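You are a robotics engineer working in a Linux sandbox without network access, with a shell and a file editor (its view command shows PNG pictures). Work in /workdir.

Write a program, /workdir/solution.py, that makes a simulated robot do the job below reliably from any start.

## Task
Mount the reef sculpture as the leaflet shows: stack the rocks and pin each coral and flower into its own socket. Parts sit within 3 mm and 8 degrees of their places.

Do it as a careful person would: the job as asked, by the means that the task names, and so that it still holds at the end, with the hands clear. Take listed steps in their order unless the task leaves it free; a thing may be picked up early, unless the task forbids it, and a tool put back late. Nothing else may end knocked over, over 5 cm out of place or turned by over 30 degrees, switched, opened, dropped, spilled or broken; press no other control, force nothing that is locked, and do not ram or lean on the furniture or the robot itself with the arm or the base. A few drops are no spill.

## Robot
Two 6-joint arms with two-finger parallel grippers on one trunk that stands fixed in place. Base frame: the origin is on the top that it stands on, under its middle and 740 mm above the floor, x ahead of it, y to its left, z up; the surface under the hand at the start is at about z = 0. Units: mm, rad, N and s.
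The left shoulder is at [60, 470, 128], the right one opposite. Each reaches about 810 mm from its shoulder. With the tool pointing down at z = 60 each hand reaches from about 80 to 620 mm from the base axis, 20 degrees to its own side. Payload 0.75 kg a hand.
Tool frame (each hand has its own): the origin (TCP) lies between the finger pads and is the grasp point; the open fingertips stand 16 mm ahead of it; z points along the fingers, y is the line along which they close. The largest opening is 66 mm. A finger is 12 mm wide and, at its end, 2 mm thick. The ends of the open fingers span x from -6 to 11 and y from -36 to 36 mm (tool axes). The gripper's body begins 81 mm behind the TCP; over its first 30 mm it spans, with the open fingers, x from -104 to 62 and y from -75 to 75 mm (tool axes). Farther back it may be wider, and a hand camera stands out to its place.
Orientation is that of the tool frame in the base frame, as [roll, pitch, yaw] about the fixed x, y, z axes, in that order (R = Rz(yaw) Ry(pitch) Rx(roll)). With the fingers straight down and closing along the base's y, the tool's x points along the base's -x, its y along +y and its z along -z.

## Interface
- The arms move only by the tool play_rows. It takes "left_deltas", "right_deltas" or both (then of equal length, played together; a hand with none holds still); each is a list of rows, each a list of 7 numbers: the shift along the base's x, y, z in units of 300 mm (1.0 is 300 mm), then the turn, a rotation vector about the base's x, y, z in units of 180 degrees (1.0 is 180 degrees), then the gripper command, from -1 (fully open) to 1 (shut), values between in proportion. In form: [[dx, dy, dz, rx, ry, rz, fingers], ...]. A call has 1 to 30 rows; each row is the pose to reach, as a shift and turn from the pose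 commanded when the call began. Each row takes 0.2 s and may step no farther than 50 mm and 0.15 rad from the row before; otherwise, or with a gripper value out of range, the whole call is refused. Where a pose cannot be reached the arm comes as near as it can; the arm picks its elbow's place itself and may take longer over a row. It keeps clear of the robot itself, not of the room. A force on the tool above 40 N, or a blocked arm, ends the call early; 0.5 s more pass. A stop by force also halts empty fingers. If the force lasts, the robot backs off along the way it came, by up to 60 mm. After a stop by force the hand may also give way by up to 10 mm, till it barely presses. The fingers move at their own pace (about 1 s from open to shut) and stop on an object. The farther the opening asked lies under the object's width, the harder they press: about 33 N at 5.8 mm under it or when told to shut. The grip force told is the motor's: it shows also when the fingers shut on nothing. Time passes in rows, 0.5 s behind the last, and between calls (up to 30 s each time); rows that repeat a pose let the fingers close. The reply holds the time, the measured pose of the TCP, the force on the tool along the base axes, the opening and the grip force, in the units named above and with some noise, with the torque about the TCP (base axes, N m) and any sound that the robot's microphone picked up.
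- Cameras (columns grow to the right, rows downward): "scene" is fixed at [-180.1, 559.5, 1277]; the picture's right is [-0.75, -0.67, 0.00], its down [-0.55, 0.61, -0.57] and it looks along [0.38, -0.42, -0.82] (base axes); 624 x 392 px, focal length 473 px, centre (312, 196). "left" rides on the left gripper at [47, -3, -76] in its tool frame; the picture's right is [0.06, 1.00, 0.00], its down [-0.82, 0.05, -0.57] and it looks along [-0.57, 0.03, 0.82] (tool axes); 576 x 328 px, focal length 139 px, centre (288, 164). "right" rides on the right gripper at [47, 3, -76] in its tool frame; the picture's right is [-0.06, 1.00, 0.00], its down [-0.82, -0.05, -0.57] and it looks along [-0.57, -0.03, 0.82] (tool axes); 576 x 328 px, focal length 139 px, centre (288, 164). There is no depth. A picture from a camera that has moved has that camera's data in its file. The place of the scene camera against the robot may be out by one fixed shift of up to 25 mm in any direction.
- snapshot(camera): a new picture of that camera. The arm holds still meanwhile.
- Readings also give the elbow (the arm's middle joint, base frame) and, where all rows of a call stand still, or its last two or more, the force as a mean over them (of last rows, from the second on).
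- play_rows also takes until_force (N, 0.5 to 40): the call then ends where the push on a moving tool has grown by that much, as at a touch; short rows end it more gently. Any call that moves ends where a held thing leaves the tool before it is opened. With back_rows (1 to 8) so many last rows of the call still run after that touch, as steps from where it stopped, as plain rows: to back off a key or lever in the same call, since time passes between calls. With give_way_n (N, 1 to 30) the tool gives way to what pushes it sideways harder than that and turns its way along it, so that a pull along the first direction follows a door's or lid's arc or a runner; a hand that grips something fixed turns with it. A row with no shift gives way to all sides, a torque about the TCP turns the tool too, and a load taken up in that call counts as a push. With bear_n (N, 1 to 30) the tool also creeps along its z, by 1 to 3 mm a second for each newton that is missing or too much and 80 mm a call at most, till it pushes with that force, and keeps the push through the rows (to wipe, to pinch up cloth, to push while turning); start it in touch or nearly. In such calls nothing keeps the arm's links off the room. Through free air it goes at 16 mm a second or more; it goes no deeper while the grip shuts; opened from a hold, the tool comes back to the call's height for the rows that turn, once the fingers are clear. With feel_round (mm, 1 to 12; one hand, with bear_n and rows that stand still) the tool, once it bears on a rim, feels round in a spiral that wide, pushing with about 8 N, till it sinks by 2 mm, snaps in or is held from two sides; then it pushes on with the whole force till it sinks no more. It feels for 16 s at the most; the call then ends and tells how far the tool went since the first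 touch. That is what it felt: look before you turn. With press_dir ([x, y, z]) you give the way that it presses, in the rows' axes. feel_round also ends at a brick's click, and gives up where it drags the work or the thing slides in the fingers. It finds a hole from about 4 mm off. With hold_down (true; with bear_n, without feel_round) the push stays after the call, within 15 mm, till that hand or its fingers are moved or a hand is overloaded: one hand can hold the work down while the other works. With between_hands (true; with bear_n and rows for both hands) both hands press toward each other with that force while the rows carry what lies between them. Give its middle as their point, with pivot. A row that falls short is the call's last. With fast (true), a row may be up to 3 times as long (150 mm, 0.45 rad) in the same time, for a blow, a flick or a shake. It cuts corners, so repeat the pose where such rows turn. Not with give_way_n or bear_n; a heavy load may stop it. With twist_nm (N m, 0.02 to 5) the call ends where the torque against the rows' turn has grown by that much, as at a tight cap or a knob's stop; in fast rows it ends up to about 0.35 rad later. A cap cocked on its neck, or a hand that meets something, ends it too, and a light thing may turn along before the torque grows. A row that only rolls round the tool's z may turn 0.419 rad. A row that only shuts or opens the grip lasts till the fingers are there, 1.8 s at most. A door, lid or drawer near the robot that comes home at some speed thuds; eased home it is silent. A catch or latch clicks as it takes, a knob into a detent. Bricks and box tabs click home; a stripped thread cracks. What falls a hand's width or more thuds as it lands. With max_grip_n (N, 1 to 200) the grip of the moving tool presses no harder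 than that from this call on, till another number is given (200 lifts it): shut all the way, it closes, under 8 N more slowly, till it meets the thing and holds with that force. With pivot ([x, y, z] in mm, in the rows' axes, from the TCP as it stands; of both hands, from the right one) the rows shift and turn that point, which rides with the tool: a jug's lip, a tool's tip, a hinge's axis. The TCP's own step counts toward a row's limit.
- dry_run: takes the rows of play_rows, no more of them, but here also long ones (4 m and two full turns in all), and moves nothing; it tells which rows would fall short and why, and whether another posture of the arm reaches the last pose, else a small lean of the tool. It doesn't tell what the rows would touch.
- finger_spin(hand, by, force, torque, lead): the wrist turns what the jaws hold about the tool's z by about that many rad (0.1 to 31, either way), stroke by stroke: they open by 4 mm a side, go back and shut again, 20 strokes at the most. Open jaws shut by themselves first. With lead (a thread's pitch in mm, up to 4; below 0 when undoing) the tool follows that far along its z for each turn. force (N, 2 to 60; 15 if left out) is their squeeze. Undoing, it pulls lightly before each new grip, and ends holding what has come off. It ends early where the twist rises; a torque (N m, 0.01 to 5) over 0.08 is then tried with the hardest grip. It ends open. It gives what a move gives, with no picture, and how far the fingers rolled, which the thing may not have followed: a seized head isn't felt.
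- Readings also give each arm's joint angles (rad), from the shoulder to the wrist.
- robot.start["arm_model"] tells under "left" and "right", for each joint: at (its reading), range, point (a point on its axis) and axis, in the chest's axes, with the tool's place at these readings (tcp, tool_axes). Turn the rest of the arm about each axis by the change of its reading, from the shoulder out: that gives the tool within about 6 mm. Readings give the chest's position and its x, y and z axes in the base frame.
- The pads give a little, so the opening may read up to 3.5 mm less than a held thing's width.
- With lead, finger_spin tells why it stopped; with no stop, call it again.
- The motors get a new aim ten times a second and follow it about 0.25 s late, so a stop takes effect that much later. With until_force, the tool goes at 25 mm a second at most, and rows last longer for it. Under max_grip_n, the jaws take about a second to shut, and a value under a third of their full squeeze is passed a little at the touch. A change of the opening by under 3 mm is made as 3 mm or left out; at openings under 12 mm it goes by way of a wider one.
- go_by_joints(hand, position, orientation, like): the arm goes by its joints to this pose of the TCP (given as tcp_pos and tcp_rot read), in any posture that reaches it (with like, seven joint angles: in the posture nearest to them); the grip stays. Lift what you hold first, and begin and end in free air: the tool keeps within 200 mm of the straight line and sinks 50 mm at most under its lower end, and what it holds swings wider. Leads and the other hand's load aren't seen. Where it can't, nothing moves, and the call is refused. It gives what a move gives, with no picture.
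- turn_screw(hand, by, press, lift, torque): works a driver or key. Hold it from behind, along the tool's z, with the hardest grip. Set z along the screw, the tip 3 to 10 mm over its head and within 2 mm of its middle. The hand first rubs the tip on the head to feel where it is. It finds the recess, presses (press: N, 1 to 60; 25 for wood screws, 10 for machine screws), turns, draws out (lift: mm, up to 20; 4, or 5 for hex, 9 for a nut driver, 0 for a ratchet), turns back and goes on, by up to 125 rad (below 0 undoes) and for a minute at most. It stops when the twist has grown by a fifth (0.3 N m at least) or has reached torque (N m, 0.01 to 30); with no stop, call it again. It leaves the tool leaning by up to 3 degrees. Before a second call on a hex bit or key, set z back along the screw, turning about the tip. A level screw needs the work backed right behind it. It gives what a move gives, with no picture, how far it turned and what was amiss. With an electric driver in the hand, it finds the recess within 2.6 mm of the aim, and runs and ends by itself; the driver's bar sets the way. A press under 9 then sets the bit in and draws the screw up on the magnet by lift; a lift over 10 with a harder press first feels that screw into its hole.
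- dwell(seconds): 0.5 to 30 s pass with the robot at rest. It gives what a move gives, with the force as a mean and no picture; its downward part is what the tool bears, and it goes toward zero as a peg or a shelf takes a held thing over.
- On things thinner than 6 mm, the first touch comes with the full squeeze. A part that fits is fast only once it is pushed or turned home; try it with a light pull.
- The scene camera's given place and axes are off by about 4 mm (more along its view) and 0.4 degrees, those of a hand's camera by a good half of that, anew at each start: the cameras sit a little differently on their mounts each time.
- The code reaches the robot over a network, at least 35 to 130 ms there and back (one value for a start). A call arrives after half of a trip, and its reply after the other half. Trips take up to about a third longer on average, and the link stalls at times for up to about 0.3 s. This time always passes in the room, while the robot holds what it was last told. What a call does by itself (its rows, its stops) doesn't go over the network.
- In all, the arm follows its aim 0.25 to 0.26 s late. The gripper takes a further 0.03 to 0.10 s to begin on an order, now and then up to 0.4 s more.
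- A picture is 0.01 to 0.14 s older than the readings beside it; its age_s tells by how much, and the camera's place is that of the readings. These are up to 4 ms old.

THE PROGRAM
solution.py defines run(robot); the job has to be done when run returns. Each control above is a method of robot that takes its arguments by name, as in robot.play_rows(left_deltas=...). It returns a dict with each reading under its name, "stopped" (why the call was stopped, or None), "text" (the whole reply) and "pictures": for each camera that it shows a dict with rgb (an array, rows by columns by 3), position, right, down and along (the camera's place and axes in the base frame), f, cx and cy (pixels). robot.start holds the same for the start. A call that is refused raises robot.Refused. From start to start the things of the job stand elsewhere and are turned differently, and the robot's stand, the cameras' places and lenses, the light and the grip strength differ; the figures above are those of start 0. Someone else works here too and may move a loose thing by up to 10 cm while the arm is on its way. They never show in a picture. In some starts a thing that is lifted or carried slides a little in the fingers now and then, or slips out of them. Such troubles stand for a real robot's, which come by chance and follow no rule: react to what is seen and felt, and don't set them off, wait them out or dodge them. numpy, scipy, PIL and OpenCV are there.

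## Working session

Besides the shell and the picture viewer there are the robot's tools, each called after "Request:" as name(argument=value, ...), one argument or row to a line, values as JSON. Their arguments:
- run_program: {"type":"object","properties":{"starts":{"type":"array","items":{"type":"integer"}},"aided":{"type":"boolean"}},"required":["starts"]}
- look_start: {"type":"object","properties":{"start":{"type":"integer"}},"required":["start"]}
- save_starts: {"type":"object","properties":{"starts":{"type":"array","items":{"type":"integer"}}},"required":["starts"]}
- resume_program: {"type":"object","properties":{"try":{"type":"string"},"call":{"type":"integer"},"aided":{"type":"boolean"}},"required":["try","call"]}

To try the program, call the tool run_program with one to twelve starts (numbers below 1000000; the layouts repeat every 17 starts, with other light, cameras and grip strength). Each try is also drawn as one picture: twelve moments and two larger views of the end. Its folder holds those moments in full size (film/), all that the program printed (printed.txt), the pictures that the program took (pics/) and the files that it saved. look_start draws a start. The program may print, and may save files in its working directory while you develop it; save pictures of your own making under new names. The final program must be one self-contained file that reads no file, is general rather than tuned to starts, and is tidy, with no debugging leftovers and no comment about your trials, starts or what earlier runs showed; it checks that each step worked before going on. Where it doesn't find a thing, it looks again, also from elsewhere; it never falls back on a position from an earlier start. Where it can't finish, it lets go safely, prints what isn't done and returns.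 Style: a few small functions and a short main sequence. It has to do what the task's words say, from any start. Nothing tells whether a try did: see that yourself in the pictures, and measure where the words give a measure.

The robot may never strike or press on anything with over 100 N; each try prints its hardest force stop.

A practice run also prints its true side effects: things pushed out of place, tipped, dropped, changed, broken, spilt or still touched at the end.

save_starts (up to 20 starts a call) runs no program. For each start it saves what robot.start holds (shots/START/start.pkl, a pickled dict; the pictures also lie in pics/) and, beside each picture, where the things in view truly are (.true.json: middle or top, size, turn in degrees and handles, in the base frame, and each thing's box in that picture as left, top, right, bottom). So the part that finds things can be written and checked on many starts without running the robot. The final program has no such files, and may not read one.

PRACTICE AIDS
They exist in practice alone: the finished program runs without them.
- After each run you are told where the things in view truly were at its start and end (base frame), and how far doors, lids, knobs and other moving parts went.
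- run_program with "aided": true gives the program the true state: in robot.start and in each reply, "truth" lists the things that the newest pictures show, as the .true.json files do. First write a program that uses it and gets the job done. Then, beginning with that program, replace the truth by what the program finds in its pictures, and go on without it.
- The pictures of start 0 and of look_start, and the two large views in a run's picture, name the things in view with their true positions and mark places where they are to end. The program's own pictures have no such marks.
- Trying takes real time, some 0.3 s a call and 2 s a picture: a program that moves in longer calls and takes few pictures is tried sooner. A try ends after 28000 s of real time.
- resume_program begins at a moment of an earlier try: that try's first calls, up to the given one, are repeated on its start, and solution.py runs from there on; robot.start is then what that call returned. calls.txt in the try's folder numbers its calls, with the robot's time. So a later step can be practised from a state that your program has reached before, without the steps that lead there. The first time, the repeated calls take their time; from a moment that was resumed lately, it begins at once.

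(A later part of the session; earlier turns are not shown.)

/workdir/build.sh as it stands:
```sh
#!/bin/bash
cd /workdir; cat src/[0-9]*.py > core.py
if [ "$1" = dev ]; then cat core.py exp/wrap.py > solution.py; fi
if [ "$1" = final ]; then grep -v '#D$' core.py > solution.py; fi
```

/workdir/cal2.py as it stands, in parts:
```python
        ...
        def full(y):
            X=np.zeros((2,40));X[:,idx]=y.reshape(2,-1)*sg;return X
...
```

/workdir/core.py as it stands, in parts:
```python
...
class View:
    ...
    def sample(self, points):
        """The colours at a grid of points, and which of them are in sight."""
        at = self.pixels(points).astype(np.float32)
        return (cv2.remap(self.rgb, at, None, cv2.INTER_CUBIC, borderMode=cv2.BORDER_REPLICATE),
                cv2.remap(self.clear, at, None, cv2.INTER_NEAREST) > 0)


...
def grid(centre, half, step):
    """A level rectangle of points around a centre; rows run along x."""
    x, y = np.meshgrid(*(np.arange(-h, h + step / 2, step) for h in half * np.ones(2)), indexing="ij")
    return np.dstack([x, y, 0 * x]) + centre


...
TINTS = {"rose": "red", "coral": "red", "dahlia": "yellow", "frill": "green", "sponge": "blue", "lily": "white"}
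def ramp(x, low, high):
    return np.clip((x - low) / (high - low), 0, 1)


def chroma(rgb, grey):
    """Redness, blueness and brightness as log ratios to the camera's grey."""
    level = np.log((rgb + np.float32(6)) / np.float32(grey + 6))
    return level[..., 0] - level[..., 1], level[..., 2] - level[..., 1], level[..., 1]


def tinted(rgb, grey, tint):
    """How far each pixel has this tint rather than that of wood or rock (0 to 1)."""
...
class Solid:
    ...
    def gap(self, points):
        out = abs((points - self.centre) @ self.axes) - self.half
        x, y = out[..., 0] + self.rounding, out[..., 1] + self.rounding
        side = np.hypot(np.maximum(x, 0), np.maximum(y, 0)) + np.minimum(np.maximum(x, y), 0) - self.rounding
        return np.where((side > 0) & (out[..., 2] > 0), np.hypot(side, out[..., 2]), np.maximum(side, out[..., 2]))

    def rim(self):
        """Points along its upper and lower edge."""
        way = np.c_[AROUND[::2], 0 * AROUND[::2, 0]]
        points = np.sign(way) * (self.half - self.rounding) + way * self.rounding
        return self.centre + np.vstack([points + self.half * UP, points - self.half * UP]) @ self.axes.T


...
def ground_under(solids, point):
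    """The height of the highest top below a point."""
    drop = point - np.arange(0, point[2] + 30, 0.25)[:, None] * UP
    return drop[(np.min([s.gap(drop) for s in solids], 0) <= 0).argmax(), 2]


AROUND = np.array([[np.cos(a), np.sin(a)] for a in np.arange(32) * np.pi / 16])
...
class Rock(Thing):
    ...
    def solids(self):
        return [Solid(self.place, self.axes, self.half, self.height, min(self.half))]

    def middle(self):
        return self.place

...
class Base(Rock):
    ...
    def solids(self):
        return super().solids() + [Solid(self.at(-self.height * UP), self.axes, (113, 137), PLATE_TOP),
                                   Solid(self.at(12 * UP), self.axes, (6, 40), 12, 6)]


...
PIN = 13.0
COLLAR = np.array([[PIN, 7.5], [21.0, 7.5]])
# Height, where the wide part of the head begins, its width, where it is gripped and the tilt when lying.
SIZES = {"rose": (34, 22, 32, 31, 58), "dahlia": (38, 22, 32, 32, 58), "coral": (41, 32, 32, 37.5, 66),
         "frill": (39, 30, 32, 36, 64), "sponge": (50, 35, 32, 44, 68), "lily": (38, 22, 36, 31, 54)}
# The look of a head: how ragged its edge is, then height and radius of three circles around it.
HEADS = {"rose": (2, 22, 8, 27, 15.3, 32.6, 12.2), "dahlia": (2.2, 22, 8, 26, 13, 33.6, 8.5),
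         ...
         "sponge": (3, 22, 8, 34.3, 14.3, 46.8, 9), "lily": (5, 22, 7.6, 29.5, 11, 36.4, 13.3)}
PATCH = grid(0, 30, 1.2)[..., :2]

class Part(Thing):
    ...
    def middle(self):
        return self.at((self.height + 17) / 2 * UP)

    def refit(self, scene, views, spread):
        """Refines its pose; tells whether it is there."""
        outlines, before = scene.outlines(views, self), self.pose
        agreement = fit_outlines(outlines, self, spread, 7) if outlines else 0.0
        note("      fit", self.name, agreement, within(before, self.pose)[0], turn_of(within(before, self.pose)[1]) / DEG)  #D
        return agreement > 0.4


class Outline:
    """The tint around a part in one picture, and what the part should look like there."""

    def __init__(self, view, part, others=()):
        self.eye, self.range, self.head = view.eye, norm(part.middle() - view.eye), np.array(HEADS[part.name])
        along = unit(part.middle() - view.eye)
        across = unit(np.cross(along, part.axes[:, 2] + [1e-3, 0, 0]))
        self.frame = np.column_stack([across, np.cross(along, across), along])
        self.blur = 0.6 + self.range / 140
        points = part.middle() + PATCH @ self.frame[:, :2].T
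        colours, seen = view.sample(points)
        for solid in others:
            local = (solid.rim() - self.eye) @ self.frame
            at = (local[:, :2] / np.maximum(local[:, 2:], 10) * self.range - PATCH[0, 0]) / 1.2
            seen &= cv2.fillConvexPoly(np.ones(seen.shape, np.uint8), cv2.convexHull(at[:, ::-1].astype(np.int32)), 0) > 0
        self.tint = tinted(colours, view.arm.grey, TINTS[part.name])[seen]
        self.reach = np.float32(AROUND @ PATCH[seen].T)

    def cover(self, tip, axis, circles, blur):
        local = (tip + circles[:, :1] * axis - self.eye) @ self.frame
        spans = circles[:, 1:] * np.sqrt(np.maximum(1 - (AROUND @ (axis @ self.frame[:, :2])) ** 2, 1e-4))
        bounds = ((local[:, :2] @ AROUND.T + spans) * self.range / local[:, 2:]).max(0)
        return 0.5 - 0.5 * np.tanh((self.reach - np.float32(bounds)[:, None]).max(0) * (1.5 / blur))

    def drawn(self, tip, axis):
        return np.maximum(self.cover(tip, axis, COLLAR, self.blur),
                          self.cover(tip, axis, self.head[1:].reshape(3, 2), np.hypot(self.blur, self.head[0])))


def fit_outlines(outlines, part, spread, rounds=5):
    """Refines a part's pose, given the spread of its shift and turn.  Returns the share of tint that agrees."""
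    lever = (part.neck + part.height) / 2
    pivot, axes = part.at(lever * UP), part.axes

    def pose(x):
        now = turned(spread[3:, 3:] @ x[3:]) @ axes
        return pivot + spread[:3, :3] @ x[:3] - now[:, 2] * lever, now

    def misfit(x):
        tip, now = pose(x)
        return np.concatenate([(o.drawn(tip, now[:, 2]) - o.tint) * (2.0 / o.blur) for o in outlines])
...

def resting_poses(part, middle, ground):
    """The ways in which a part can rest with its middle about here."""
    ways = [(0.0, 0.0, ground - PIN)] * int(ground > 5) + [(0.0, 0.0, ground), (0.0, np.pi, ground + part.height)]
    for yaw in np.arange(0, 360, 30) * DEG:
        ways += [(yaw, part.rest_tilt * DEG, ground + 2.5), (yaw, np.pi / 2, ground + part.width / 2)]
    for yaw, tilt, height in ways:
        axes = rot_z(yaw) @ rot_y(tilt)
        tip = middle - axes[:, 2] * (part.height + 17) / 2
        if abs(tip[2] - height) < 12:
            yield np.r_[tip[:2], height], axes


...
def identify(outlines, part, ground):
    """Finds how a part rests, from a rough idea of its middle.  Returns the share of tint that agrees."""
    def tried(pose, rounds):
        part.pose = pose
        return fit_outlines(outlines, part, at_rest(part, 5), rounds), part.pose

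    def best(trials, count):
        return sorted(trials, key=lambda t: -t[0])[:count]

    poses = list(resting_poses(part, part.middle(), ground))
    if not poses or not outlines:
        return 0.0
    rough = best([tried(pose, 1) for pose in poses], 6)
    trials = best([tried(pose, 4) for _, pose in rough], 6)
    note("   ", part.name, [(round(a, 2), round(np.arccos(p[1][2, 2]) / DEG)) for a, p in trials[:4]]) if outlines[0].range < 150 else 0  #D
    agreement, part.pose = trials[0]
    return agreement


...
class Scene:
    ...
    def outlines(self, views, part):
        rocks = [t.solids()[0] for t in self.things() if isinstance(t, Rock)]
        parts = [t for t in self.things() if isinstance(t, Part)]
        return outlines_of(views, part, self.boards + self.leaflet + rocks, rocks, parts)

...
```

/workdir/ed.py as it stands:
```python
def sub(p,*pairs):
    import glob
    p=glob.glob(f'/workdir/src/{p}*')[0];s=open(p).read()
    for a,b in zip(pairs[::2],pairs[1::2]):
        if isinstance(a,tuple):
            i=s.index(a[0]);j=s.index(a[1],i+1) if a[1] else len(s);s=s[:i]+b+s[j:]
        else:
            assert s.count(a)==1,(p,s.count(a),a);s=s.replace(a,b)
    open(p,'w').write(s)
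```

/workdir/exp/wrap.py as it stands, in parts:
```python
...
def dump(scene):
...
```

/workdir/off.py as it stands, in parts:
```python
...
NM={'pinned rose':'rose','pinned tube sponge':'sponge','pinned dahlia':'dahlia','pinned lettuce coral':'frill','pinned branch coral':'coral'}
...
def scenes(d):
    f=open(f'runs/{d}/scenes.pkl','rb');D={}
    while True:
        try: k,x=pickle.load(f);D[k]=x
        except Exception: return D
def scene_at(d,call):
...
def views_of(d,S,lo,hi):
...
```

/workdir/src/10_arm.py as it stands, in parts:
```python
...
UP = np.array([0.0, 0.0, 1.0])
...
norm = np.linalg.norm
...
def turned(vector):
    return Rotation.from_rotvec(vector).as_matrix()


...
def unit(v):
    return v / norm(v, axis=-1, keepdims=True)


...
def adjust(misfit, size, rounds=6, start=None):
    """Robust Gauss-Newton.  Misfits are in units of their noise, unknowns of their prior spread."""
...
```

```bash
cd /workdir && export OMP_NUM_THREADS=1 OPENBLAS_NUM_THREADS=1 && python3 - <<'E'
from ed import sub
sub('40','COLLAR = np.array([[PIN, 7.5], [21.0, 7.5]])\n','COLLAR = np.array([[PIN, 7.5], [21.0, 7.5]])\n',
('class Outline','def resting_poses'),'''class Outline:
    """The tint and brass around a part in one picture, and what the part should look like there."""

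    def __init__(self, view, part, ground, others, rocks):
        self.eye, self.range, self.ground = view.eye, norm(part.middle() - view.eye), ground
        self.ragged, self.dense, self.head = *HEADS[part.name][:2], np.reshape(HEADS[part.name][2:], (3, 2))
        centre = part.at(0.55 * part.height * UP)
        along = unit(centre - view.eye)
        across = unit(np.cross(along, part.axes[:, 2] + [1e-3, 0, 0]))
        self.frame, self.depth = np.column_stack([across, np.cross(along, across), along]), norm(centre - view.eye)
        self.blur = 0.5 + self.range / 160
        colours, seen = view.sample(centre + PATCH @ self.frame[:, :2].T)
        seen &= self.beside(others) > 0
        plain = self.beside(rocks if part.name == "lily" else [])
        narrow = cv2.morphologyEx(np.log(colours[..., 2] + np.float32(25)), cv2.MORPH_BLACKHAT, np.ones((8, 8)))
        red, blue, _ = chroma(colours, view.arm.grey)
        brass = ramp(narrow, 0.1, 0.4) * ramp(-blue, 0.15, 0.4) * ramp(red, -0.05, 0.05) * ramp(red, 0.75, 0.55)
        self.shown = np.maximum(tinted(colours, view.arm.grey, TINTS[part.name]) * plain, brass)[seen]
        self.plain, self.reach = plain[seen], np.float32(AROUND @ PATCH[seen].T)

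    def beside(self, solids):
        """Which pixels these solids leave free."""
        free = np.ones(PATCH.shape[:2], np.uint8)
        for solid in solids:
            local = (solid.rim() - self.eye) @ self.frame
            at = (local[:, :2] / np.maximum(local[:, 2:], 10) * self.depth - PATCH[0, 0]) / 1.2
            cv2.fillConvexPoly(free, cv2.convexHull(at[:, ::-1].astype(np.int32)), 0)
        return free

    def cover(self, tip, axis, circles, blur):
        local = (tip + circles[:, :1] * axis - self.eye) @ self.frame
        spans = circles[:, 1:] * np.sqrt(np.maximum(1 - (AROUND @ (axis @ self.frame[:, :2])) ** 2, 1e-4))
        bounds = ((local[:, :2] @ AROUND.T + spans) * self.depth / local[:, 2:]).max(0)
        return 0.5 - 0.5 * np.tanh((self.reach - np.float32(bounds)[:, None]).max(0) * (1.5 / blur))

    def drawn(self, tip, axis):
        body = np.maximum(self.cover(tip, axis, COLLAR, self.blur),
                          self.dense * self.cover(tip, axis, self.head, np.hypot(self.blur, self.ragged)))
        bare = max(self.ground - tip[2], 0)
        if bare > PIN - 2:
            return body * self.plain
        pin = self.cover(tip, axis, np.array([[bare, 1.2], [bare + 2, 2.9], [PIN, 2.9]]), self.blur)
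        return body * self.plain + 0.8 * pin * (1 - body)

    def trust(self, tip, axis):
        """The collar and pin have a plain shape; a head's edge counts for less."""
        head = self.cover(tip, axis, self.head[1:] + [0, self.ragged + 2], 2.0)
        return (2.0 - head * (2.0 - min(2.4 / self.ragged, 1.0))) / self.blur


def fit_outlines(outlines, part, spread, rounds=(3, 3)):
    """Refines a part's pose, given the spread of its shift and turn.  Returns the share of its outline that agrees."""
    lever = (part.neck + part.height) / 2
    pivot, axes = part.at(lever * UP), part.axes

    def pose(x):
        now = turned(spread[3:, 3:] @ x[3:]) @ axes
        return pivot + spread[:3, :3] @ x[:3] - now[:, 2] * lever, now

    def misfit(x):
        tip, now = pose(x)
        return np.concatenate([o.drawn(tip, now[:, 2]) - o.shown for o in outlines]) * trust

    x = np.zeros(6)
    trust = np.concatenate([np.full(len(o.shown), 1.0 / o.blur) for o in outlines])
    for count in rounds:
        x = adjust(misfit, 6, count, x)
        part.pose = pose(x)
        trust = np.concatenate([o.trust(part.place, part.axes[:, 2]) for o in outlines])
    drawn = np.concatenate([o.drawn(part.place, part.axes[:, 2]) / o.blur for o in outlines])
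    shown = np.concatenate([o.shown / o.blur for o in outlines])
    return drawn @ shown / (drawn @ drawn + shown @ shown - drawn @ shown + 1e-6)


def outlines_of(views, part, fixed, rocks, parts):
    """The part's outlines in those of the pictures that have it in plain sight, nearest first."""
    found, ground = [], ground_under(fixed, part.middle())
    for view in sorted(views, key=lambda v: norm(v.eye - part.middle())):
        sight_line = np.linspace(part.at(19 * UP), view.eye, 40)[1:]
        if view.sample(grid(part.middle(), 8, 4))[1].all() and all(s.gap(sight_line).min() > 0 for s in fixed):
            hiding = [o.solids()[0] for o in parts if o is not part and norm(o.place - part.place) < 150 and (
                TINTS[o.name] in (TINTS[part.name], "yellow") or norm(o.middle() - view.eye) < norm(part.middle() - view.eye))]
            outline = Outline(view, part, ground, hiding, rocks)
            found += [outline] if outline.shown.size > 300 else []
        if len(found) == 5 or (len(found) >= 3 and found[-1].range > 260):
            break
    return found


''',
'fit_outlines(outlines, self, spread, 7)','fit_outlines(outlines, self, spread, (4, 4))',
'tried(pose, 1)','tried(pose, (1,))','tried(pose, 4)','tried(pose, (2, 3))',
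('# The look of a head','PATCH ='),'''# The look of a head: how ragged its edge and how dense it is, then height and radius of three circles around it.
HEADS = {"rose": (2, 1, 22, 8, 27, 15.3, 32.6, 12.2), "dahlia": (2.2, 1, 22, 8, 26, 13, 33.6, 8.5),
         "coral": (5, 1, 22.5, 6, 31.3, 11, 39.4, 7), "frill": (1.6, 1, 22, 8, 32.4, 15, 36, 11),
         "sponge": (3, 1, 22, 8, 34.3, 14.3, 46.8, 9), "lily": (5, 1, 22, 7.6, 29.5, 11, 36.4, 13.3)}
''','PATCH = grid(0, 30, 1.2)','PATCH = grid(0, 33, 1.2)')
sub('50','outlines_of(views, part, self.boards + self.leaflet + rocks, rocks, parts)','outlines_of(views, part, self.furniture[:1] + self.boards + self.leaflet + rocks, rocks, parts)')
E
./build.sh dev; cat > learn.py <<'E'
from off import *
import copy as cp
core.note=lambda *a:0
D={}
for d in sys.argv[1:]:
    sc=scenes(d);ks=sorted(sc);S=scene_at(d,ks[0]);V=views_of(d,S,0,9999);last={}
    # standing parts: until they are first touched; seated parts: from then on
    T0={str(t['centre']):t for k in V if k<=101 for t in V[k].truth or []}
    for p in S.parts:
        t=[t for t in T0.values() if NM.get(t['name'])==p.name and norm(np.array(t['centre'])[:2]-p.middle()[:2])<22]
        if p.name=='lily':
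            if p.axes[2,2]<0.99: continue
            z=7 if p.place[2]>4 else 0
        else:
            if not t or t[0].get('tilt',t[0].get('tilted',0)) not in (0,None): continue
            z=t[0]['centre'][2]-p.height/2
            if min(abs(z),abs(z-7))>1.1: continue
            z=7 if z>4 else 0
        p.pose=np.r_[p.middle()[:2],z],np.eye(3)
        gone=min([k for k in ks if not any(n==p.name and norm(pl[:2]-p.place[:2])<25 and not m and i not in [a['held'] for a in sc[k]['arms']] for i,(n,pl,ax,m) in enumerate(sc[k]['things']))]+[9999])
        vs=[v for k,v in V.items() if k<gone-12]
        o=S.outlines(vs,p)
        if len(o)>2: D.setdefault(p.name,[]).append((p.place.copy(),o,False))
    E=scene_at(d,ks[-1])
    for i,s in enumerate(E.seats[2:]):
        if s.thing:
            since=min(k for k in ks if sc[k]['seats'][i+2][3] is not None);s.thing.pose=s.pose
            vs=[v for k,v in V.items() if k>since and v.width>60]
            o=E.outlines(vs,s.thing)+E.outlines([v for v in vs if (v.eye-s.thing.middle())[2]<0.65*norm(v.eye-s.thing.middle())],s.thing)
            if o: D.setdefault(s.name,[]).append((s.pose[0].copy(),o,True))
    print(d,{k:len(v) for k,v in D.items()},list(T0.values())[3])
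pickle.dump(D,open('v/learn.pkl','wb'))
E
time python3 learn.py 011_start7 011_start4 010_start3
```

```text
011_start7 {'coral': 3, 'sponge': 5, 'rose': 6, 'dahlia': 4, 'frill': 5, 'lily': 1} {'name': 'pinned rose', 'centre': [201.0, -536.0, 17.0], 'size': [34.0, 34.0, 34.0], 'yaw': 56.0, 'tilt': 0, 'foot_top_z': [0.0, 34.0]}
011_start4 {'coral': 6, 'sponge': 7, 'rose': 9, 'dahlia': 6, 'frill': 9, 'lily': 2} {'name': 'pinned rose', 'centre': [245.0, -315.0, 24.0], 'size': [34.0, 34.0, 34.0], 'yaw': -121.0, 'tilt': 0, 'foot_top_z': [7.0, 41.0]}
010_start3 {'coral': 9, 'sponge': 10, 'rose': 13, 'dahlia': 9, 'frill': 13, 'lily': 3} {'name': 'pinned rose', 'centre': [70.0, -265.0, 17.0], 'size': [34.0, 34.0, 34.0], 'yaw': 145.0, 'tilt': 0, 'foot_top_z': [0.0, 34.0]}
real	0m8.028s
user	0m7.187s
sys	0m0.779s
```

```bash
cd /workdir && ls && wc -l src/*.py && cat src/40_part.py
```

```text
bias.py
build.sh
cal1.py
cal2.py
core.py
dev.py
drift.py
ed.py
exp
fric.py
learn.py
logs
m1.py
m2.py
m3.py
m4.py
m5.py
m6.py
m7.py
mont.py
off.py
old
pics
replay.py
runs
shots
show.sh
solution.py
src
start0
t1.py
t2.py
t3.py
t4.py
t5.py
t6.py
v
  239 src/10_arm.py
  155 src/20_view.py
   74 src/30_find.py
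   74 src/32_solid.py
  172 src/35_rock.py
  169 src/40_part.py
   72 src/45_leaflet.py
  119 src/50_scene.py
  199 src/60_plan.py
  229 src/70_act.py
   93 src/90_main.py
 1595 total
# ---------------------------------------------------------------- finding the pose of a part by its outline

PIN = 13.0
COLLAR = np.array([[PIN, 7.5], [21.0, 7.5]])
# Height, where the wide part of the head begins, its width, where it is gripped and the tilt when lying.
SIZES = {"rose": (34, 22, 32, 31, 58), "dahlia": (38, 22, 32, 32, 58), "coral": (41, 32, 32, 37.5, 66),
         "frill": (39, 30, 32, 36, 64), "sponge": (50, 35, 32, 44, 68), "lily": (38, 22, 36, 31, 54)}
# The look of a head: how ragged its edge and how dense it is, then height and radius of three circles around it.
HEADS = {"rose": (2, 1, 22, 8, 27, 15.3, 32.6, 12.2), "dahlia": (2.2, 1, 22, 8, 26, 13, 33.6, 8.5),
         "coral": (5, 1, 22.5, 6, 31.3, 11, 39.4, 7), "frill": (1.6, 1, 22, 8, 32.4, 15, 36, 11),
         "sponge": (3, 1, 22, 8, 34.3, 14.3, 46.8, 9), "lily": (5, 1, 22, 7.6, 29.5, 11, 36.4, 13.3)}
PATCH = grid(0, 33, 1.2)[..., :2]


class Part(Thing):
    """A coral or flower; its pose is that of the tip of its pin, with z towards its head."""
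    turns = np.arange(0, 360, 10) * DEG
    entry = PIN

    def __init__(self, kind, place, axes):
        self.name, self.place, self.axes = kind, place, axes
        self.height, self.neck, self.width, self.grip, self.rest_tilt = SIZES[kind]

    def holds(self):
        return ([self.hold(0, pitch * DEG, self.grip) for pitch in (-30, -15, 0, 12, 21, 30, 36, 42, 50, 60, 70, 80, 90, 100)]
                + [self.hold(0, pitch * DEG, self.height - 13) for pitch in (140, 150)])

    def solids(self):
        return [column(self.at(self.height * UP), self.axes, self.width / 2, self.height - self.neck),
                column(self.at(self.neck * UP), self.axes, 8.5, self.neck - PIN),
                column(self.at(PIN * UP), self.axes, 3, PIN)]

    def middle(self):
        return self.at((self.height + 17) / 2 * UP)

    def refit(self, scene, views, spread):
        """Refines its pose; tells whether it is there."""
        outlines, before = scene.outlines(views, self), self.pose
        agreement = fit_outlines(outlines, self, spread, (4, 4)) if outlines else 0.0
        note("      fit", self.name, agreement, within(before, self.pose)[0], turn_of(within(before, self.pose)[1]) / DEG)  #D
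        return agreement > 0.4


class Outline:
    """The tint and brass around a part in one picture, and what the part should look like there."""

    def __init__(self, view, part, ground, others, rocks):
        self.eye, self.range, self.ground = view.eye, norm(part.middle() - view.eye), ground
        self.ragged, self.dense, self.head = *HEADS[part.name][:2], np.reshape(HEADS[part.name][2:], (3, 2))
        centre = part.at(0.55 * part.height * UP)
        along = unit(centre - view.eye)
        across = unit(np.cross(along, part.axes[:, 2] + [1e-3, 0, 0]))
        self.frame, self.depth = np.column_stack([across, np.cross(along, across), along]), norm(centre - view.eye)
        self.blur = 0.5 + self.range / 160
        colours, seen = view.sample(centre + PATCH @ self.frame[:, :2].T)
        seen &= self.beside(others) > 0
        plain = self.beside(rocks if part.name == "lily" else [])
        narrow = cv2.morphologyEx(np.log(colours[..., 2] + np.float32(25)), cv2.MORPH_BLACKHAT, np.ones((8, 8)))
        red, blue, _ = chroma(colours, view.arm.grey)
        brass = ramp(narrow, 0.1, 0.4) * ramp(-blue, 0.15, 0.4) * ramp(red, -0.05, 0.05) * ramp(red, 0.75, 0.55)
        self.shown = np.maximum(tinted(colours, view.arm.grey, TINTS[part.name]) * plain, brass)[seen]
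        self.plain, self.reach = plain[seen], np.float32(AROUND @ PATCH[seen].T)

    def beside(self, solids):
        """Which pixels these solids leave free."""
        free = np.ones(PATCH.shape[:2], np.uint8)
        for solid in solids:
            local = (solid.rim() - self.eye) @ self.frame
            at = (local[:, :2] / np.maximum(local[:, 2:], 10) * self.depth - PATCH[0, 0]) / 1.2
            cv2.fillConvexPoly(free, cv2.convexHull(at[:, ::-1].astype(np.int32)), 0)
        return free

    def cover(self, tip, axis, circles, blur):
        local = (tip + circles[:, :1] * axis - self.eye) @ self.frame
        spans = circles[:, 1:] * np.sqrt(np.maximum(1 - (AROUND @ (axis @ self.frame[:, :2])) ** 2, 1e-4))
        bounds = ((local[:, :2] @ AROUND.T + spans) * self.depth / local[:, 2:]).max(0)
        return 0.5 - 0.5 * np.tanh((self.reach - np.float32(bounds)[:, None]).max(0) * (1.5 / blur))

    def drawn(self, tip, axis):
        body = np.maximum(self.cover(tip, axis, COLLAR, self.blur),
                          self.dense * self.cover(tip, axis, self.head, np.hypot(self.blur, self.ragged)))
        bare = max(self.ground - tip[2], 0)
        if bare > PIN - 2:
            return body * self.plain
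        pin = self.cover(tip, axis, np.array([[bare, 1.2], [bare + 2, 2.9], [PIN, 2.9]]), self.blur)
        return body * self.plain + 0.8 * pin * (1 - body)

    def trust(self, tip, axis):
        """The collar and pin have a plain shape; a head's edge counts for less."""
        head = self.cover(tip, axis, self.head[1:] + [0, self.ragged + 2], 2.0)
        return (2.0 - head * (2.0 - min(2.4 / self.ragged, 1.0))) / self.blur


def fit_outlines(outlines, part, spread, rounds=(3, 3)):
    """Refines a part's pose, given the spread of its shift and turn.  Returns the share of its outline that agrees."""
    lever = (part.neck + part.height) / 2
    pivot, axes = part.at(lever * UP), part.axes

    def pose(x):
        now = turned(spread[3:, 3:] @ x[3:]) @ axes
        return pivot + spread[:3, :3] @ x[:3] - now[:, 2] * lever, now

    def misfit(x):
        tip, now = pose(x)
        return np.concatenate([o.drawn(tip, now[:, 2]) - o.shown for o in outlines]) * trust

    x = np.zeros(6)
    trust = np.concatenate([np.full(len(o.shown), 1.0 / o.blur) for o in outlines])
    for count in rounds:
        x = adjust(misfit, 6, count, x)
        part.pose = pose(x)
        trust = np.concatenate([o.trust(part.place, part.axes[:, 2]) for o in outlines])
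    drawn = np.concatenate([o.drawn(part.place, part.axes[:, 2]) / o.blur for o in outlines])
    shown = np.concatenate([o.shown / o.blur for o in outlines])
    return drawn @ shown / (drawn @ drawn + shown @ shown - drawn @ shown + 1e-6)


def outlines_of(views, part, fixed, rocks, parts):
    """The part's outlines in those of the pictures that have it in plain sight, nearest first."""
    found, ground = [], ground_under(fixed, part.middle())
    for view in sorted(views, key=lambda v: norm(v.eye - part.middle())):
        sight_line = np.linspace(part.at(19 * UP), view.eye, 40)[1:]
        if view.sample(grid(part.middle(), 8, 4))[1].all() and all(s.gap(sight_line).min() > 0 for s in fixed):
            hiding = [o.solids()[0] for o in parts if o is not part and norm(o.place - part.place) < 150 and (
                TINTS[o.name] in (TINTS[part.name], "yellow") or norm(o.middle() - view.eye) < norm(part.middle() - view.eye))]
            outline = Outline(view, part, ground, hiding, rocks)
            found += [outline] if outline.shown.size > 300 else []
        if len(found) == 5 or (len(found) >= 3 and found[-1].range > 260):
            break
    return found


def resting_poses(part, middle, ground):
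    """The ways in which a part can rest with its middle about here."""
    ways = [(0.0, 0.0, ground - PIN)] * int(ground > 5) + [(0.0, 0.0, ground), (0.0, np.pi, ground + part.height)]
    for yaw in np.arange(0, 360, 30) * DEG:
        ways += [(yaw, part.rest_tilt * DEG, ground + 2.5), (yaw, np.pi / 2, ground + part.width / 2)]
    for yaw, tilt, height in ways:
        axes = rot_z(yaw) @ rot_y(tilt)
        tip = middle - axes[:, 2] * (part.height + 17) / 2
        if abs(tip[2] - height) < 12:
            yield np.r_[tip[:2], height], axes


def at_rest(thing, shift):
    """The spread of a resting thing's pose.  A part that lies may also turn on the table."""
    turn = 0.02 if isinstance(thing, Rock) else 0.25 * (abs(thing.axes[2, 2]) < 0.9)
    return np.diag([shift, shift, 0.3, 0.003, 0.003, turn])


def identify(outlines, part, ground):
    """Finds how a part rests, from a rough idea of its middle.  Returns the share of tint that agrees."""
    def tried(pose, rounds):
        part.pose = pose
        return fit_outlines(outlines, part, at_rest(part, 5), rounds), part.pose

    def best(trials, count):
        return sorted(trials, key=lambda t: -t[0])[:count]

    poses = list(resting_poses(part, part.middle(), ground))
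    if not poses or not outlines:
        return 0.0
    rough = best([tried(pose, (1,)) for pose in poses], 6)
    trials = best([tried(pose, (2, 3)) for _, pose in rough], 6)
    note("   ", part.name, [(round(a, 2), round(np.arccos(p[1][2, 2]) / DEG)) for a, p in trials[:4]]) if outlines[0].range < 150 else 0  #D
    agreement, part.pose = trials[0]
    return agreement
```

```bash
cd /workdir && cat src/00*.py src/10_arm.py src/20_view.py 2>/dev/null; ls src
```

```text
"""Mounts the reef sculpture: the rocks first, then each coral and flower as the leaflet shows.

The arms calibrate themselves on a survey of the table.  Each thing is then measured again from
close by, gripped, measured in the hand, set into its place and checked there.
Lengths are in mm, angles in rad, both in the robot's base frame unless told otherwise.
"""
from contextlib import suppress
from copy import copy
from itertools import product

import cv2
import numpy as np
from scipy.optimize import linear_sum_assignment
from scipy.sparse import coo_matrix
from scipy.sparse.csgraph import connected_components
from scipy.spatial.transform import Rotation

UP = np.array([0.0, 0.0, 1.0])
DEG = np.pi / 180
norm = np.linalg.norm


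class Trouble(Exception):
    """A step did not work; the caller looks again and tries anew."""


# ---------------------------------------------------------------- geometry

def rot_z(a):
    c, s = np.cos(a), np.sin(a)
    return np.array([[c, -s, 0], [s, c, 0], [0, 0, 1]])


def rot_y(a):
    c, s = np.cos(a), np.sin(a)
    return np.array([[c, 0, s], [0, 1, 0], [-s, 0, c]])


def turned(vector):
    return Rotation.from_rotvec(vector).as_matrix()


def turn_of(matrix):
    return Rotation.from_matrix(matrix).as_rotvec()


def unit(v):
    return v / norm(v, axis=-1, keepdims=True)


def heading(v):
    return np.arctan2(v[1], v[0])


def tool(yaw, pitch):
    """Fingers down, closing level, their tips swung by pitch towards the heading yaw."""
    return rot_z(yaw) @ rot_y(np.pi - pitch)


def adjust(misfit, size, rounds=6, start=None):
    """Robust Gauss-Newton.  Misfits are in units of their noise, unknowns of their prior spread."""
    x = np.zeros(size) if start is None else start
    for _ in range(rounds):
        r = misfit(x)
        slope = np.stack([(misfit(x + 1e-3 * e) - r) * 1e3 for e in np.eye(size)], 1)
        weighted = slope.T / (1 + r * r / 2)
        x = x - np.linalg.solve(weighted @ slope + np.eye(size), weighted @ r + x)
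    return x


# ---------------------------------------------------------------- the arms

UPPER, FORE, HAND, BEND = 305.9, 300.0, 199.7, 0.1957
LOWEST = np.array([-2.9, -1.7, 0.4, -2.0, 0.25, -2.95])
HIGHEST = np.array([2.9, 1.15, 3.0, 2.0, 2.1, 2.95])
# Spread of an arm's errors: joint zeros, shift and tilt of its foot, shift and turn of its camera.
SPREAD = np.r_[[0.05] * 6, 6, 6, 4, 0.01, 0.01, [2.5] * 3, [0.004] * 3]
FRICTION = np.array([4.0, 8.5, 7.5, 1.0, 1.5, 4.0]) / 1000    # how far a joint trails its aim
WIDE = 66.0
# Points of the hand (tool frame), and how far the robot keeps them from the arm's foot.
KEEP_OFF = np.array([(0, 35, -52, 143), (0, -35, -52, 143), (0, 15, 7, 128), (0, -15, 7, 128), (-21, 0, -140, 179)])


def forward(q):
    """TCP (from the shoulder) and tool axes at these joint angles."""
    waist = rot_z(q[0])
    forearm = waist @ rot_y(q[1] + q[2])
    axes = forearm @ rot_z(q[3]) @ rot_y(q[4]) @ rot_z(q[5])
    return waist @ rot_y(q[1] + BEND) @ UP * UPPER + forearm[:, 2] * FORE + axes[:, 2] * HAND, axes


def inverse(place, axes):
    """Joint angles for a TCP (from the shoulder) and tool axes; out of reach, the arm is straight."""
    wrist = place - axes[:, 2] * HAND
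    span = min(norm(wrist), UPPER + FORE - 0.01)
    lean = np.arctan2(norm(wrist[:2]), wrist[2])
    upper = lean - np.arccos((UPPER ** 2 + span ** 2 - FORE ** 2) / (2 * UPPER * span))
    fore = lean + np.arccos((FORE ** 2 + span ** 2 - UPPER ** 2) / (2 * FORE * span))
    m = (rot_z(heading(wrist)) @ rot_y(fore)).T @ axes
    return np.array([heading(wrist), upper - BEND, fore - upper + BEND, np.arctan2(m[1, 2], m[0, 2]),
                     np.arccos(np.clip(m[2, 2], -1, 1)), np.arctan2(m[2, 1], -m[2, 0])])


def legroom(q):
    """How far the hand is from where the robot would keep it off the arm's own foot."""
    place, axes = forward(q)
    points = place + KEEP_OFF[:, :3] @ axes.T
    return (np.hypot(norm(points[:, :2], axis=1), np.maximum(points[:, 2] + 77, 0)) - KEEP_OFF[:, 3]).min()


def allowed(q):
    return bool((q > LOWEST).all() and (q < HIGHEST).all() and (q[2] < 2.2 or legroom(q) > -3))


def droop(q):
    """How far the joints' aim has to lead them to bear the arm's weight."""
    return np.array([0, -3.2e-5 * norm(forward(q)[0][:2]), -0.01, -0.007 * np.sin(q[3]), 0, 0])


class Arm:
    def __init__(self, robot, side):
        self.robot, self.side = robot, side
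        self.sign = 1 if side == "left" else -1
        self.shoulder = np.array([60.0, 470.0 * self.sign, 128.0])
        self.errors = np.zeros(len(SPREAD))
        self.opening = WIDE
        self.held = self.hold = self.origin = None    # what it holds, its pose in the tool frame and where it was
        self.lead, self.way = np.zeros(6), np.zeros(6)
        self.failed = []    # readings at which a grip did not work
        place, axes = self.read(robot.start)
        eye, sight = camera_of(robot.start["pictures"][side])
        self.mount = axes.T @ (eye - place), axes.T @ sight
        self.aim = self.q

    def read(self, reply):
        place = np.array(reply[self.side + "_tcp_pos"], float)
        axes = Rotation.from_euler("xyz", reply[self.side + "_tcp_rot"]).as_matrix()
        self.q = inverse(place - self.shoulder, axes)
        self.width = reply[self.side + "_gripper_width"]
        return place, axes

    def pose(self, q=None, errors=None):
        """Where the tool truly is at these readings."""
        e = self.errors if errors is None else errors
        place, axes = forward((self.q if q is None else q) + e[:6])
        tilt = turned([e[9], e[10], 0])
        return self.shoulder + e[6:9] + tilt @ place, tilt @ axes

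    def lens(self, errors=None):
        """Place and axes of the hand's camera in the tool frame."""
        e = self.errors if errors is None else errors
        return self.mount[0] + e[11:14], turned(e[14:17]) @ self.mount[1]

    def joints(self, place, axes):
        """The readings at which the tool truly has this pose."""
        e = self.errors
        tilt = turned([e[9], e[10], 0])
        return inverse(tilt.T @ (place - self.shoulder - e[6:9]), tilt.T @ axes) - e[:6]

    def anchor(self, rise=0.0):
        """Gives the arm an absolute aim, from which later rows are counted."""
        self.aim, self.lead = self.q + droop(self.q), np.zeros(6)
        place, axes = forward(self.aim)
        for up in (rise, rise + 15):
            with suppress(self.robot.Refused):
                self.read(self.robot.go_by_joints(
                    hand=self.side, position=(place + up * UP + self.shoulder).tolist(),
                    orientation=Rotation.from_matrix(axes).as_euler("xyz").tolist()))
                self.aim = inverse(place + up * UP, axes)
                return

    def play(self, aims, **options):
        """Plays joint aims as rows."""
        for first in range(0, len(aims), 30):
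            place, axes = forward(self.aim)
            batch = aims[first:first + 30]
            rows = [np.r_[(p - place) / 300, turn_of(r @ axes.T) / np.pi, 1 - 2 * self.opening / WIDE].tolist()
                    for p, r in map(forward, batch)]
            reply = self.robot.play_rows(**{self.side + "_deltas": rows}, **options)
            self.read(reply)
            self.aim = batch[-1]
            if reply["stopped"] or norm(forward(self.aim)[0] - forward(self.q)[0]) > 45:
                self.anchor(rise=6)
                raise Trouble(f"the {self.side} arm was stopped: {reply['stopped']}")
            if "out of reach" in reply["text"] and first + 30 >= len(aims):
                note("      short", reply["text"].split("out of reach")[1][30:130])  #D
                self.anchor()

    def travel(self, stations, pace=40.0):
        """Goes briskly through these readings."""
        aims = [self.aim]
        for q in stations:
            start, goal = aims[-1], q + droop(q)
            for count in range(1, 200):
                steps = np.linspace(start, goal, count + 1)
                poses = [forward(a) for a in steps]
                if all(norm(b[0] - a[0]) < pace and np.trace(b[1] @ a[1].T) > 1 + 2 * np.cos(0.135)
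                       for a, b in zip(poses, poses[1:])):
                    break
            aims += list(steps[1:])
        self.play(aims[1:] + aims[-1:])
        self.lead = np.zeros(6)

    def creep(self, place, axes, pace=4.0, learn=True):
        """Goes slowly and straight, each joint's aim leading it by its friction; returns the miss."""
        start, goal = self.q, self.joints(place, axes)
        self.way = np.where(abs(goal - start) > 5e-4, np.sign(goal - start), self.way)
        lead = droop(goal) + self.lead + self.way * FRICTION
        length = max(norm(place - self.pose()[0]), 100 * norm(turn_of(axes @ self.pose()[1].T)))
        steps = np.linspace(start, goal, int(length / pace) + 2) + lead
        self.play([*steps[int(length < pace):], steps[-1]])
        if learn:
            self.lead += 0.8 * np.clip(goal - self.q, -0.012, 0.012)
        return self.pose()[0] - place

    def settle(self, place, axes, within=0.7):
        """Comes down to a pose, correcting sideways as it goes; returns the miss."""
        for rest in (0.55, 0.25):
            high = self.pose()[0][2] - place[2]
            if high > 4:
                self.creep(place + rest * high * UP, axes)
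        for _ in range(5):
            miss = self.creep(place, axes)
            if norm(miss * [1, 1, 0.5]) < within:
                break
        return miss

    def ease(self):
        """Stops pressing on what the tool touches."""
        self.play([self.q + droop(self.q) + self.lead] * 2)

    def grip(self, opening):
        self.opening = opening
        self.play([self.aim] * 2)

    def look(self):
        return View(self, self.robot.snapshot(camera=self.side)["pictures"][self.side])


# ---------------------------------------------------------------- pictures

def camera_of(picture):
    axes = np.column_stack([picture["right"], picture["down"], picture["along"]])
    return np.array(picture["position"], float), Rotation.from_matrix(axes).as_matrix()


class View:
    """A picture of a hand's camera, with the readings at which it was taken."""

    def __init__(self, arm, picture):
        self.arm, self.rgb, self.focal = arm, np.ascontiguousarray(picture["rgb"], np.uint8), picture["f"]
        self.centre = np.array([picture["cx"], picture["cy"]]) - 0.5
        eye, sight = camera_of(picture)
        axes = sight @ arm.mount[1].T
        self.q = inverse(eye - axes @ arm.mount[0] - arm.shoulder, axes)
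        self.width = arm.width
        self.update()

    def camera(self, errors=None):
        (place, axes), (eye, sight) = self.arm.pose(self.q, errors), self.arm.lens(errors)
        return place + axes @ eye, axes @ sight

    def update(self):
        """Takes up the arm's calibration and masks the fingers."""
        self.tool = place, axes = self.arm.pose(self.q)
        self.eye, self.sight = self.camera()
        self.clear = np.ones(self.rgb.shape[:2], np.uint8)
        self.clear[-48:] = 0
        for side in (-1, 1):
            for piece in (FINGER_OUTLINE[:4], FINGER_OUTLINE[2:]):
                corners = (piece + [0, self.width / 2, 0]) * [1, side, 1]
                outline = cv2.convexHull(self.pixels(place + corners @ axes.T).astype(np.int32))
                cv2.fillConvexPoly(self.clear, outline, 0)

    def pixels(self, points):
        local = (points - self.eye) @ self.sight
        return local[..., :2] / np.maximum(local[..., 2:], 1.0) * self.focal + self.centre

    def rays(self, pixels):
        flat = (pixels - self.centre) / self.focal
        return unit(np.concatenate([flat, np.ones_like(flat[..., :1])], -1)) @ self.sight.T

    def sample(self, points):
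        """The colours at a grid of points, and which of them are in sight."""
        at = self.pixels(points).astype(np.float32)
        return (cv2.remap(self.rgb, at, None, cv2.INTER_CUBIC, borderMode=cv2.BORDER_REPLICATE),
                cv2.remap(self.clear, at, None, cv2.INTER_NEAREST) > 0)


FINGER_OUTLINE = np.array([[11, -2, 18], [-6, -2, 18], [17, 22, -30], [-14, -2, -30], [17, -2, -30],
                           [26, 50, -48], [26, 50, -72], [-25, 50, -60], [-25, -2, -60], [5, -2, -62]], float)


def grid(centre, half, step):
    """A level rectangle of points around a centre; rows run along x."""
    x, y = np.meshgrid(*(np.arange(-h, h + step / 2, step) for h in half * np.ones(2)), indexing="ij")
    return np.dstack([x, y, 0 * x]) + centre


# ---------------------------------------------------------------- calibration

TABLE_TOP, PLATE_TOP, BOARD_TOP, BASE_TOP, MIDDLE_HEIGHT = 0.0, 12.0, 20.0, 42.0, 32.8
LEVELS = np.array([TABLE_TOP, BOARD_TOP, BASE_TOP, BOARD_TOP + MIDDLE_HEIGHT])


def features(view):
    """SIFT features of the picture as seen from above: places, rays, looks and headings."""
    ground = grid(np.r_[view.eye[:2], 30], 1.6 * (view.eye[2] - 30), 1.75)
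    colours, seen = view.sample(ground)
    x, y, w, h = cv2.boundingRect(seen.astype(np.uint8))
    ground, grey, seen = (a[y:y + h, x:x + w] for a in (ground, colours[..., 1], seen))
    spots, looks = cv2.SIFT_create(contrastThreshold=0.01).detectAndCompute(
        np.ascontiguousarray(grey), cv2.erode(seen.astype(np.uint8), np.ones((7, 7))))
    small = [k for k, s in enumerate(spots) if s.size < 11]
    places = ground[0, 0] + np.array([[spots[k].pt[1] - 0.25, spots[k].pt[0] - 0.25, 0] for k in small]) * 1.75
    return (places, unit(places - view.eye) @ view.sight, np.sqrt(looks[small] / looks[small].sum(1)[:, None]),
            np.array([spots[k].angle for k in small]) * DEG)


def matches(found):
    """Pairs of features, numbered through all pictures, that show the same spot."""
    first = np.cumsum([0] + [len(f[0]) for f in found])
    pairs = []
    for i, a in enumerate(found):
        for j, b in enumerate(found[:i]):
            likeness, rows = a[2] @ b[2].T, np.arange(len(a[2]))
            best = likeness.argmax(1)
            gap = 1 - likeness[rows, best]
            likeness[rows, best] = 0
            good = ((gap < 0.6 * (1 - likeness.max(1))) & (gap < 0.09) & (norm(a[0] - b[0][best], axis=1) < 80)
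                    & (np.cos(a[3] - b[3][best]) > 0.9))
            pairs.append(np.c_[first[i] + rows, first[j] + best][good])
    return np.vstack(pairs)


def crossings(eyes, rays, track, weights):
    """For each track, the point nearest to all its rays."""
    across = (np.eye(3) - rays[:, :, None] * rays[:, None]) * weights[:, None, None]
    total = coo_matrix((np.ones(len(track)), (track, np.arange(len(track))))).tocsr()
    return np.linalg.solve((total @ across.reshape(-1, 9)).reshape(-1, 3, 3) + 1e-12 * np.eye(3),
                           (total @ (across @ eyes[:, :, None])[..., 0])[..., None])[..., 0]


def calibrate(arms, views):
    """Finds the arms' errors such that all pictures agree on the spots that they share."""
    found = [features(v) for v in views]
    pairs = matches(found)
    owner = np.repeat(np.arange(len(views)), [len(f[0]) for f in found])
    local = np.vstack([f[1] for f in found])

    def lines(x):
        errors = x.reshape(len(arms), -1) * SPREAD
        eyes, sights = map(np.array, zip(*(v.camera(errors[arms.index(v.arm)]) for v in views)))
        return lambda k: (eyes[owner[k]], (sights[owner[k]] @ local[k, :, None])[..., 0])

    def skew(x, among):
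        (eye_a, a), (eye_b, b) = map(lines(x), among.T)
        n, m = np.cross(eye_a - eye_b, a), np.cross(eye_a - eye_b, b)
        return (n * b).sum(1) / np.sqrt((n * n + m * m).sum(1) + 1e-9)

    def bundle(x, spots, track, weights):
        eyes, rays = lines(x)(spots)
        points = crossings(eyes, rays, track, weights)
        return points, np.cross(unit(points[track] - eyes), rays), norm(points[track] - eyes, axis=1)

    x = np.zeros(len(arms) * len(SPREAD))
    for noise in (0.02, 0.003):
        x = adjust(lambda x: skew(x, pairs[::4]) / noise, len(x), 4, x)
    pairs = pairs[abs(skew(x, pairs)) < 0.004]
    label = connected_components(coo_matrix((np.ones(len(pairs)), pairs.T), (len(local),) * 2), False)[1]
    sound = np.ones(len(local), bool)
    for _ in range(2):
        spots = np.flatnonzero(sound & (np.bincount(label, sound)[label] >= 3))
        track = np.unique(label[spots], return_inverse=True)[1]
        points, _, ranges = bundle(x, spots, track, np.ones(len(spots)))
        rise = max(np.arange(-14, 14, 0.5), key=lambda r: (abs(points[:, 2:] + r - LEVELS) < 1.5).sum())
        level = LEVELS[abs(points[:, 2:] + rise - LEVELS).argmin(1)]
        flat = abs(points[:, 2] + rise - level) < 3

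        def misfit(x):
            moved, off, _ = bundle(x, spots, track, ranges ** -2.0)
            return np.r_[off.ravel() / 0.0015, (moved[:, 2] - level)[flat]]

        x = adjust(misfit, len(x), 4, x)
        off = norm(bundle(x, spots, track, ranges ** -2.0)[1], axis=1)
        sound[spots[off > 0.005]] = False
    if len(spots) < 500 or np.median(off) > 0.003:
        raise Trouble("the pictures do not agree on where the cameras are")
    for arm, errors in zip(arms, x.reshape(len(arms), -1) * SPREAD):
        arm.errors = errors
    for view in views:
        view.update()


10_arm.py
20_view.py
30_find.py
32_solid.py
35_rock.py
40_part.py
45_leaflet.py
50_scene.py
60_plan.py
70_act.py
90_main.py
```

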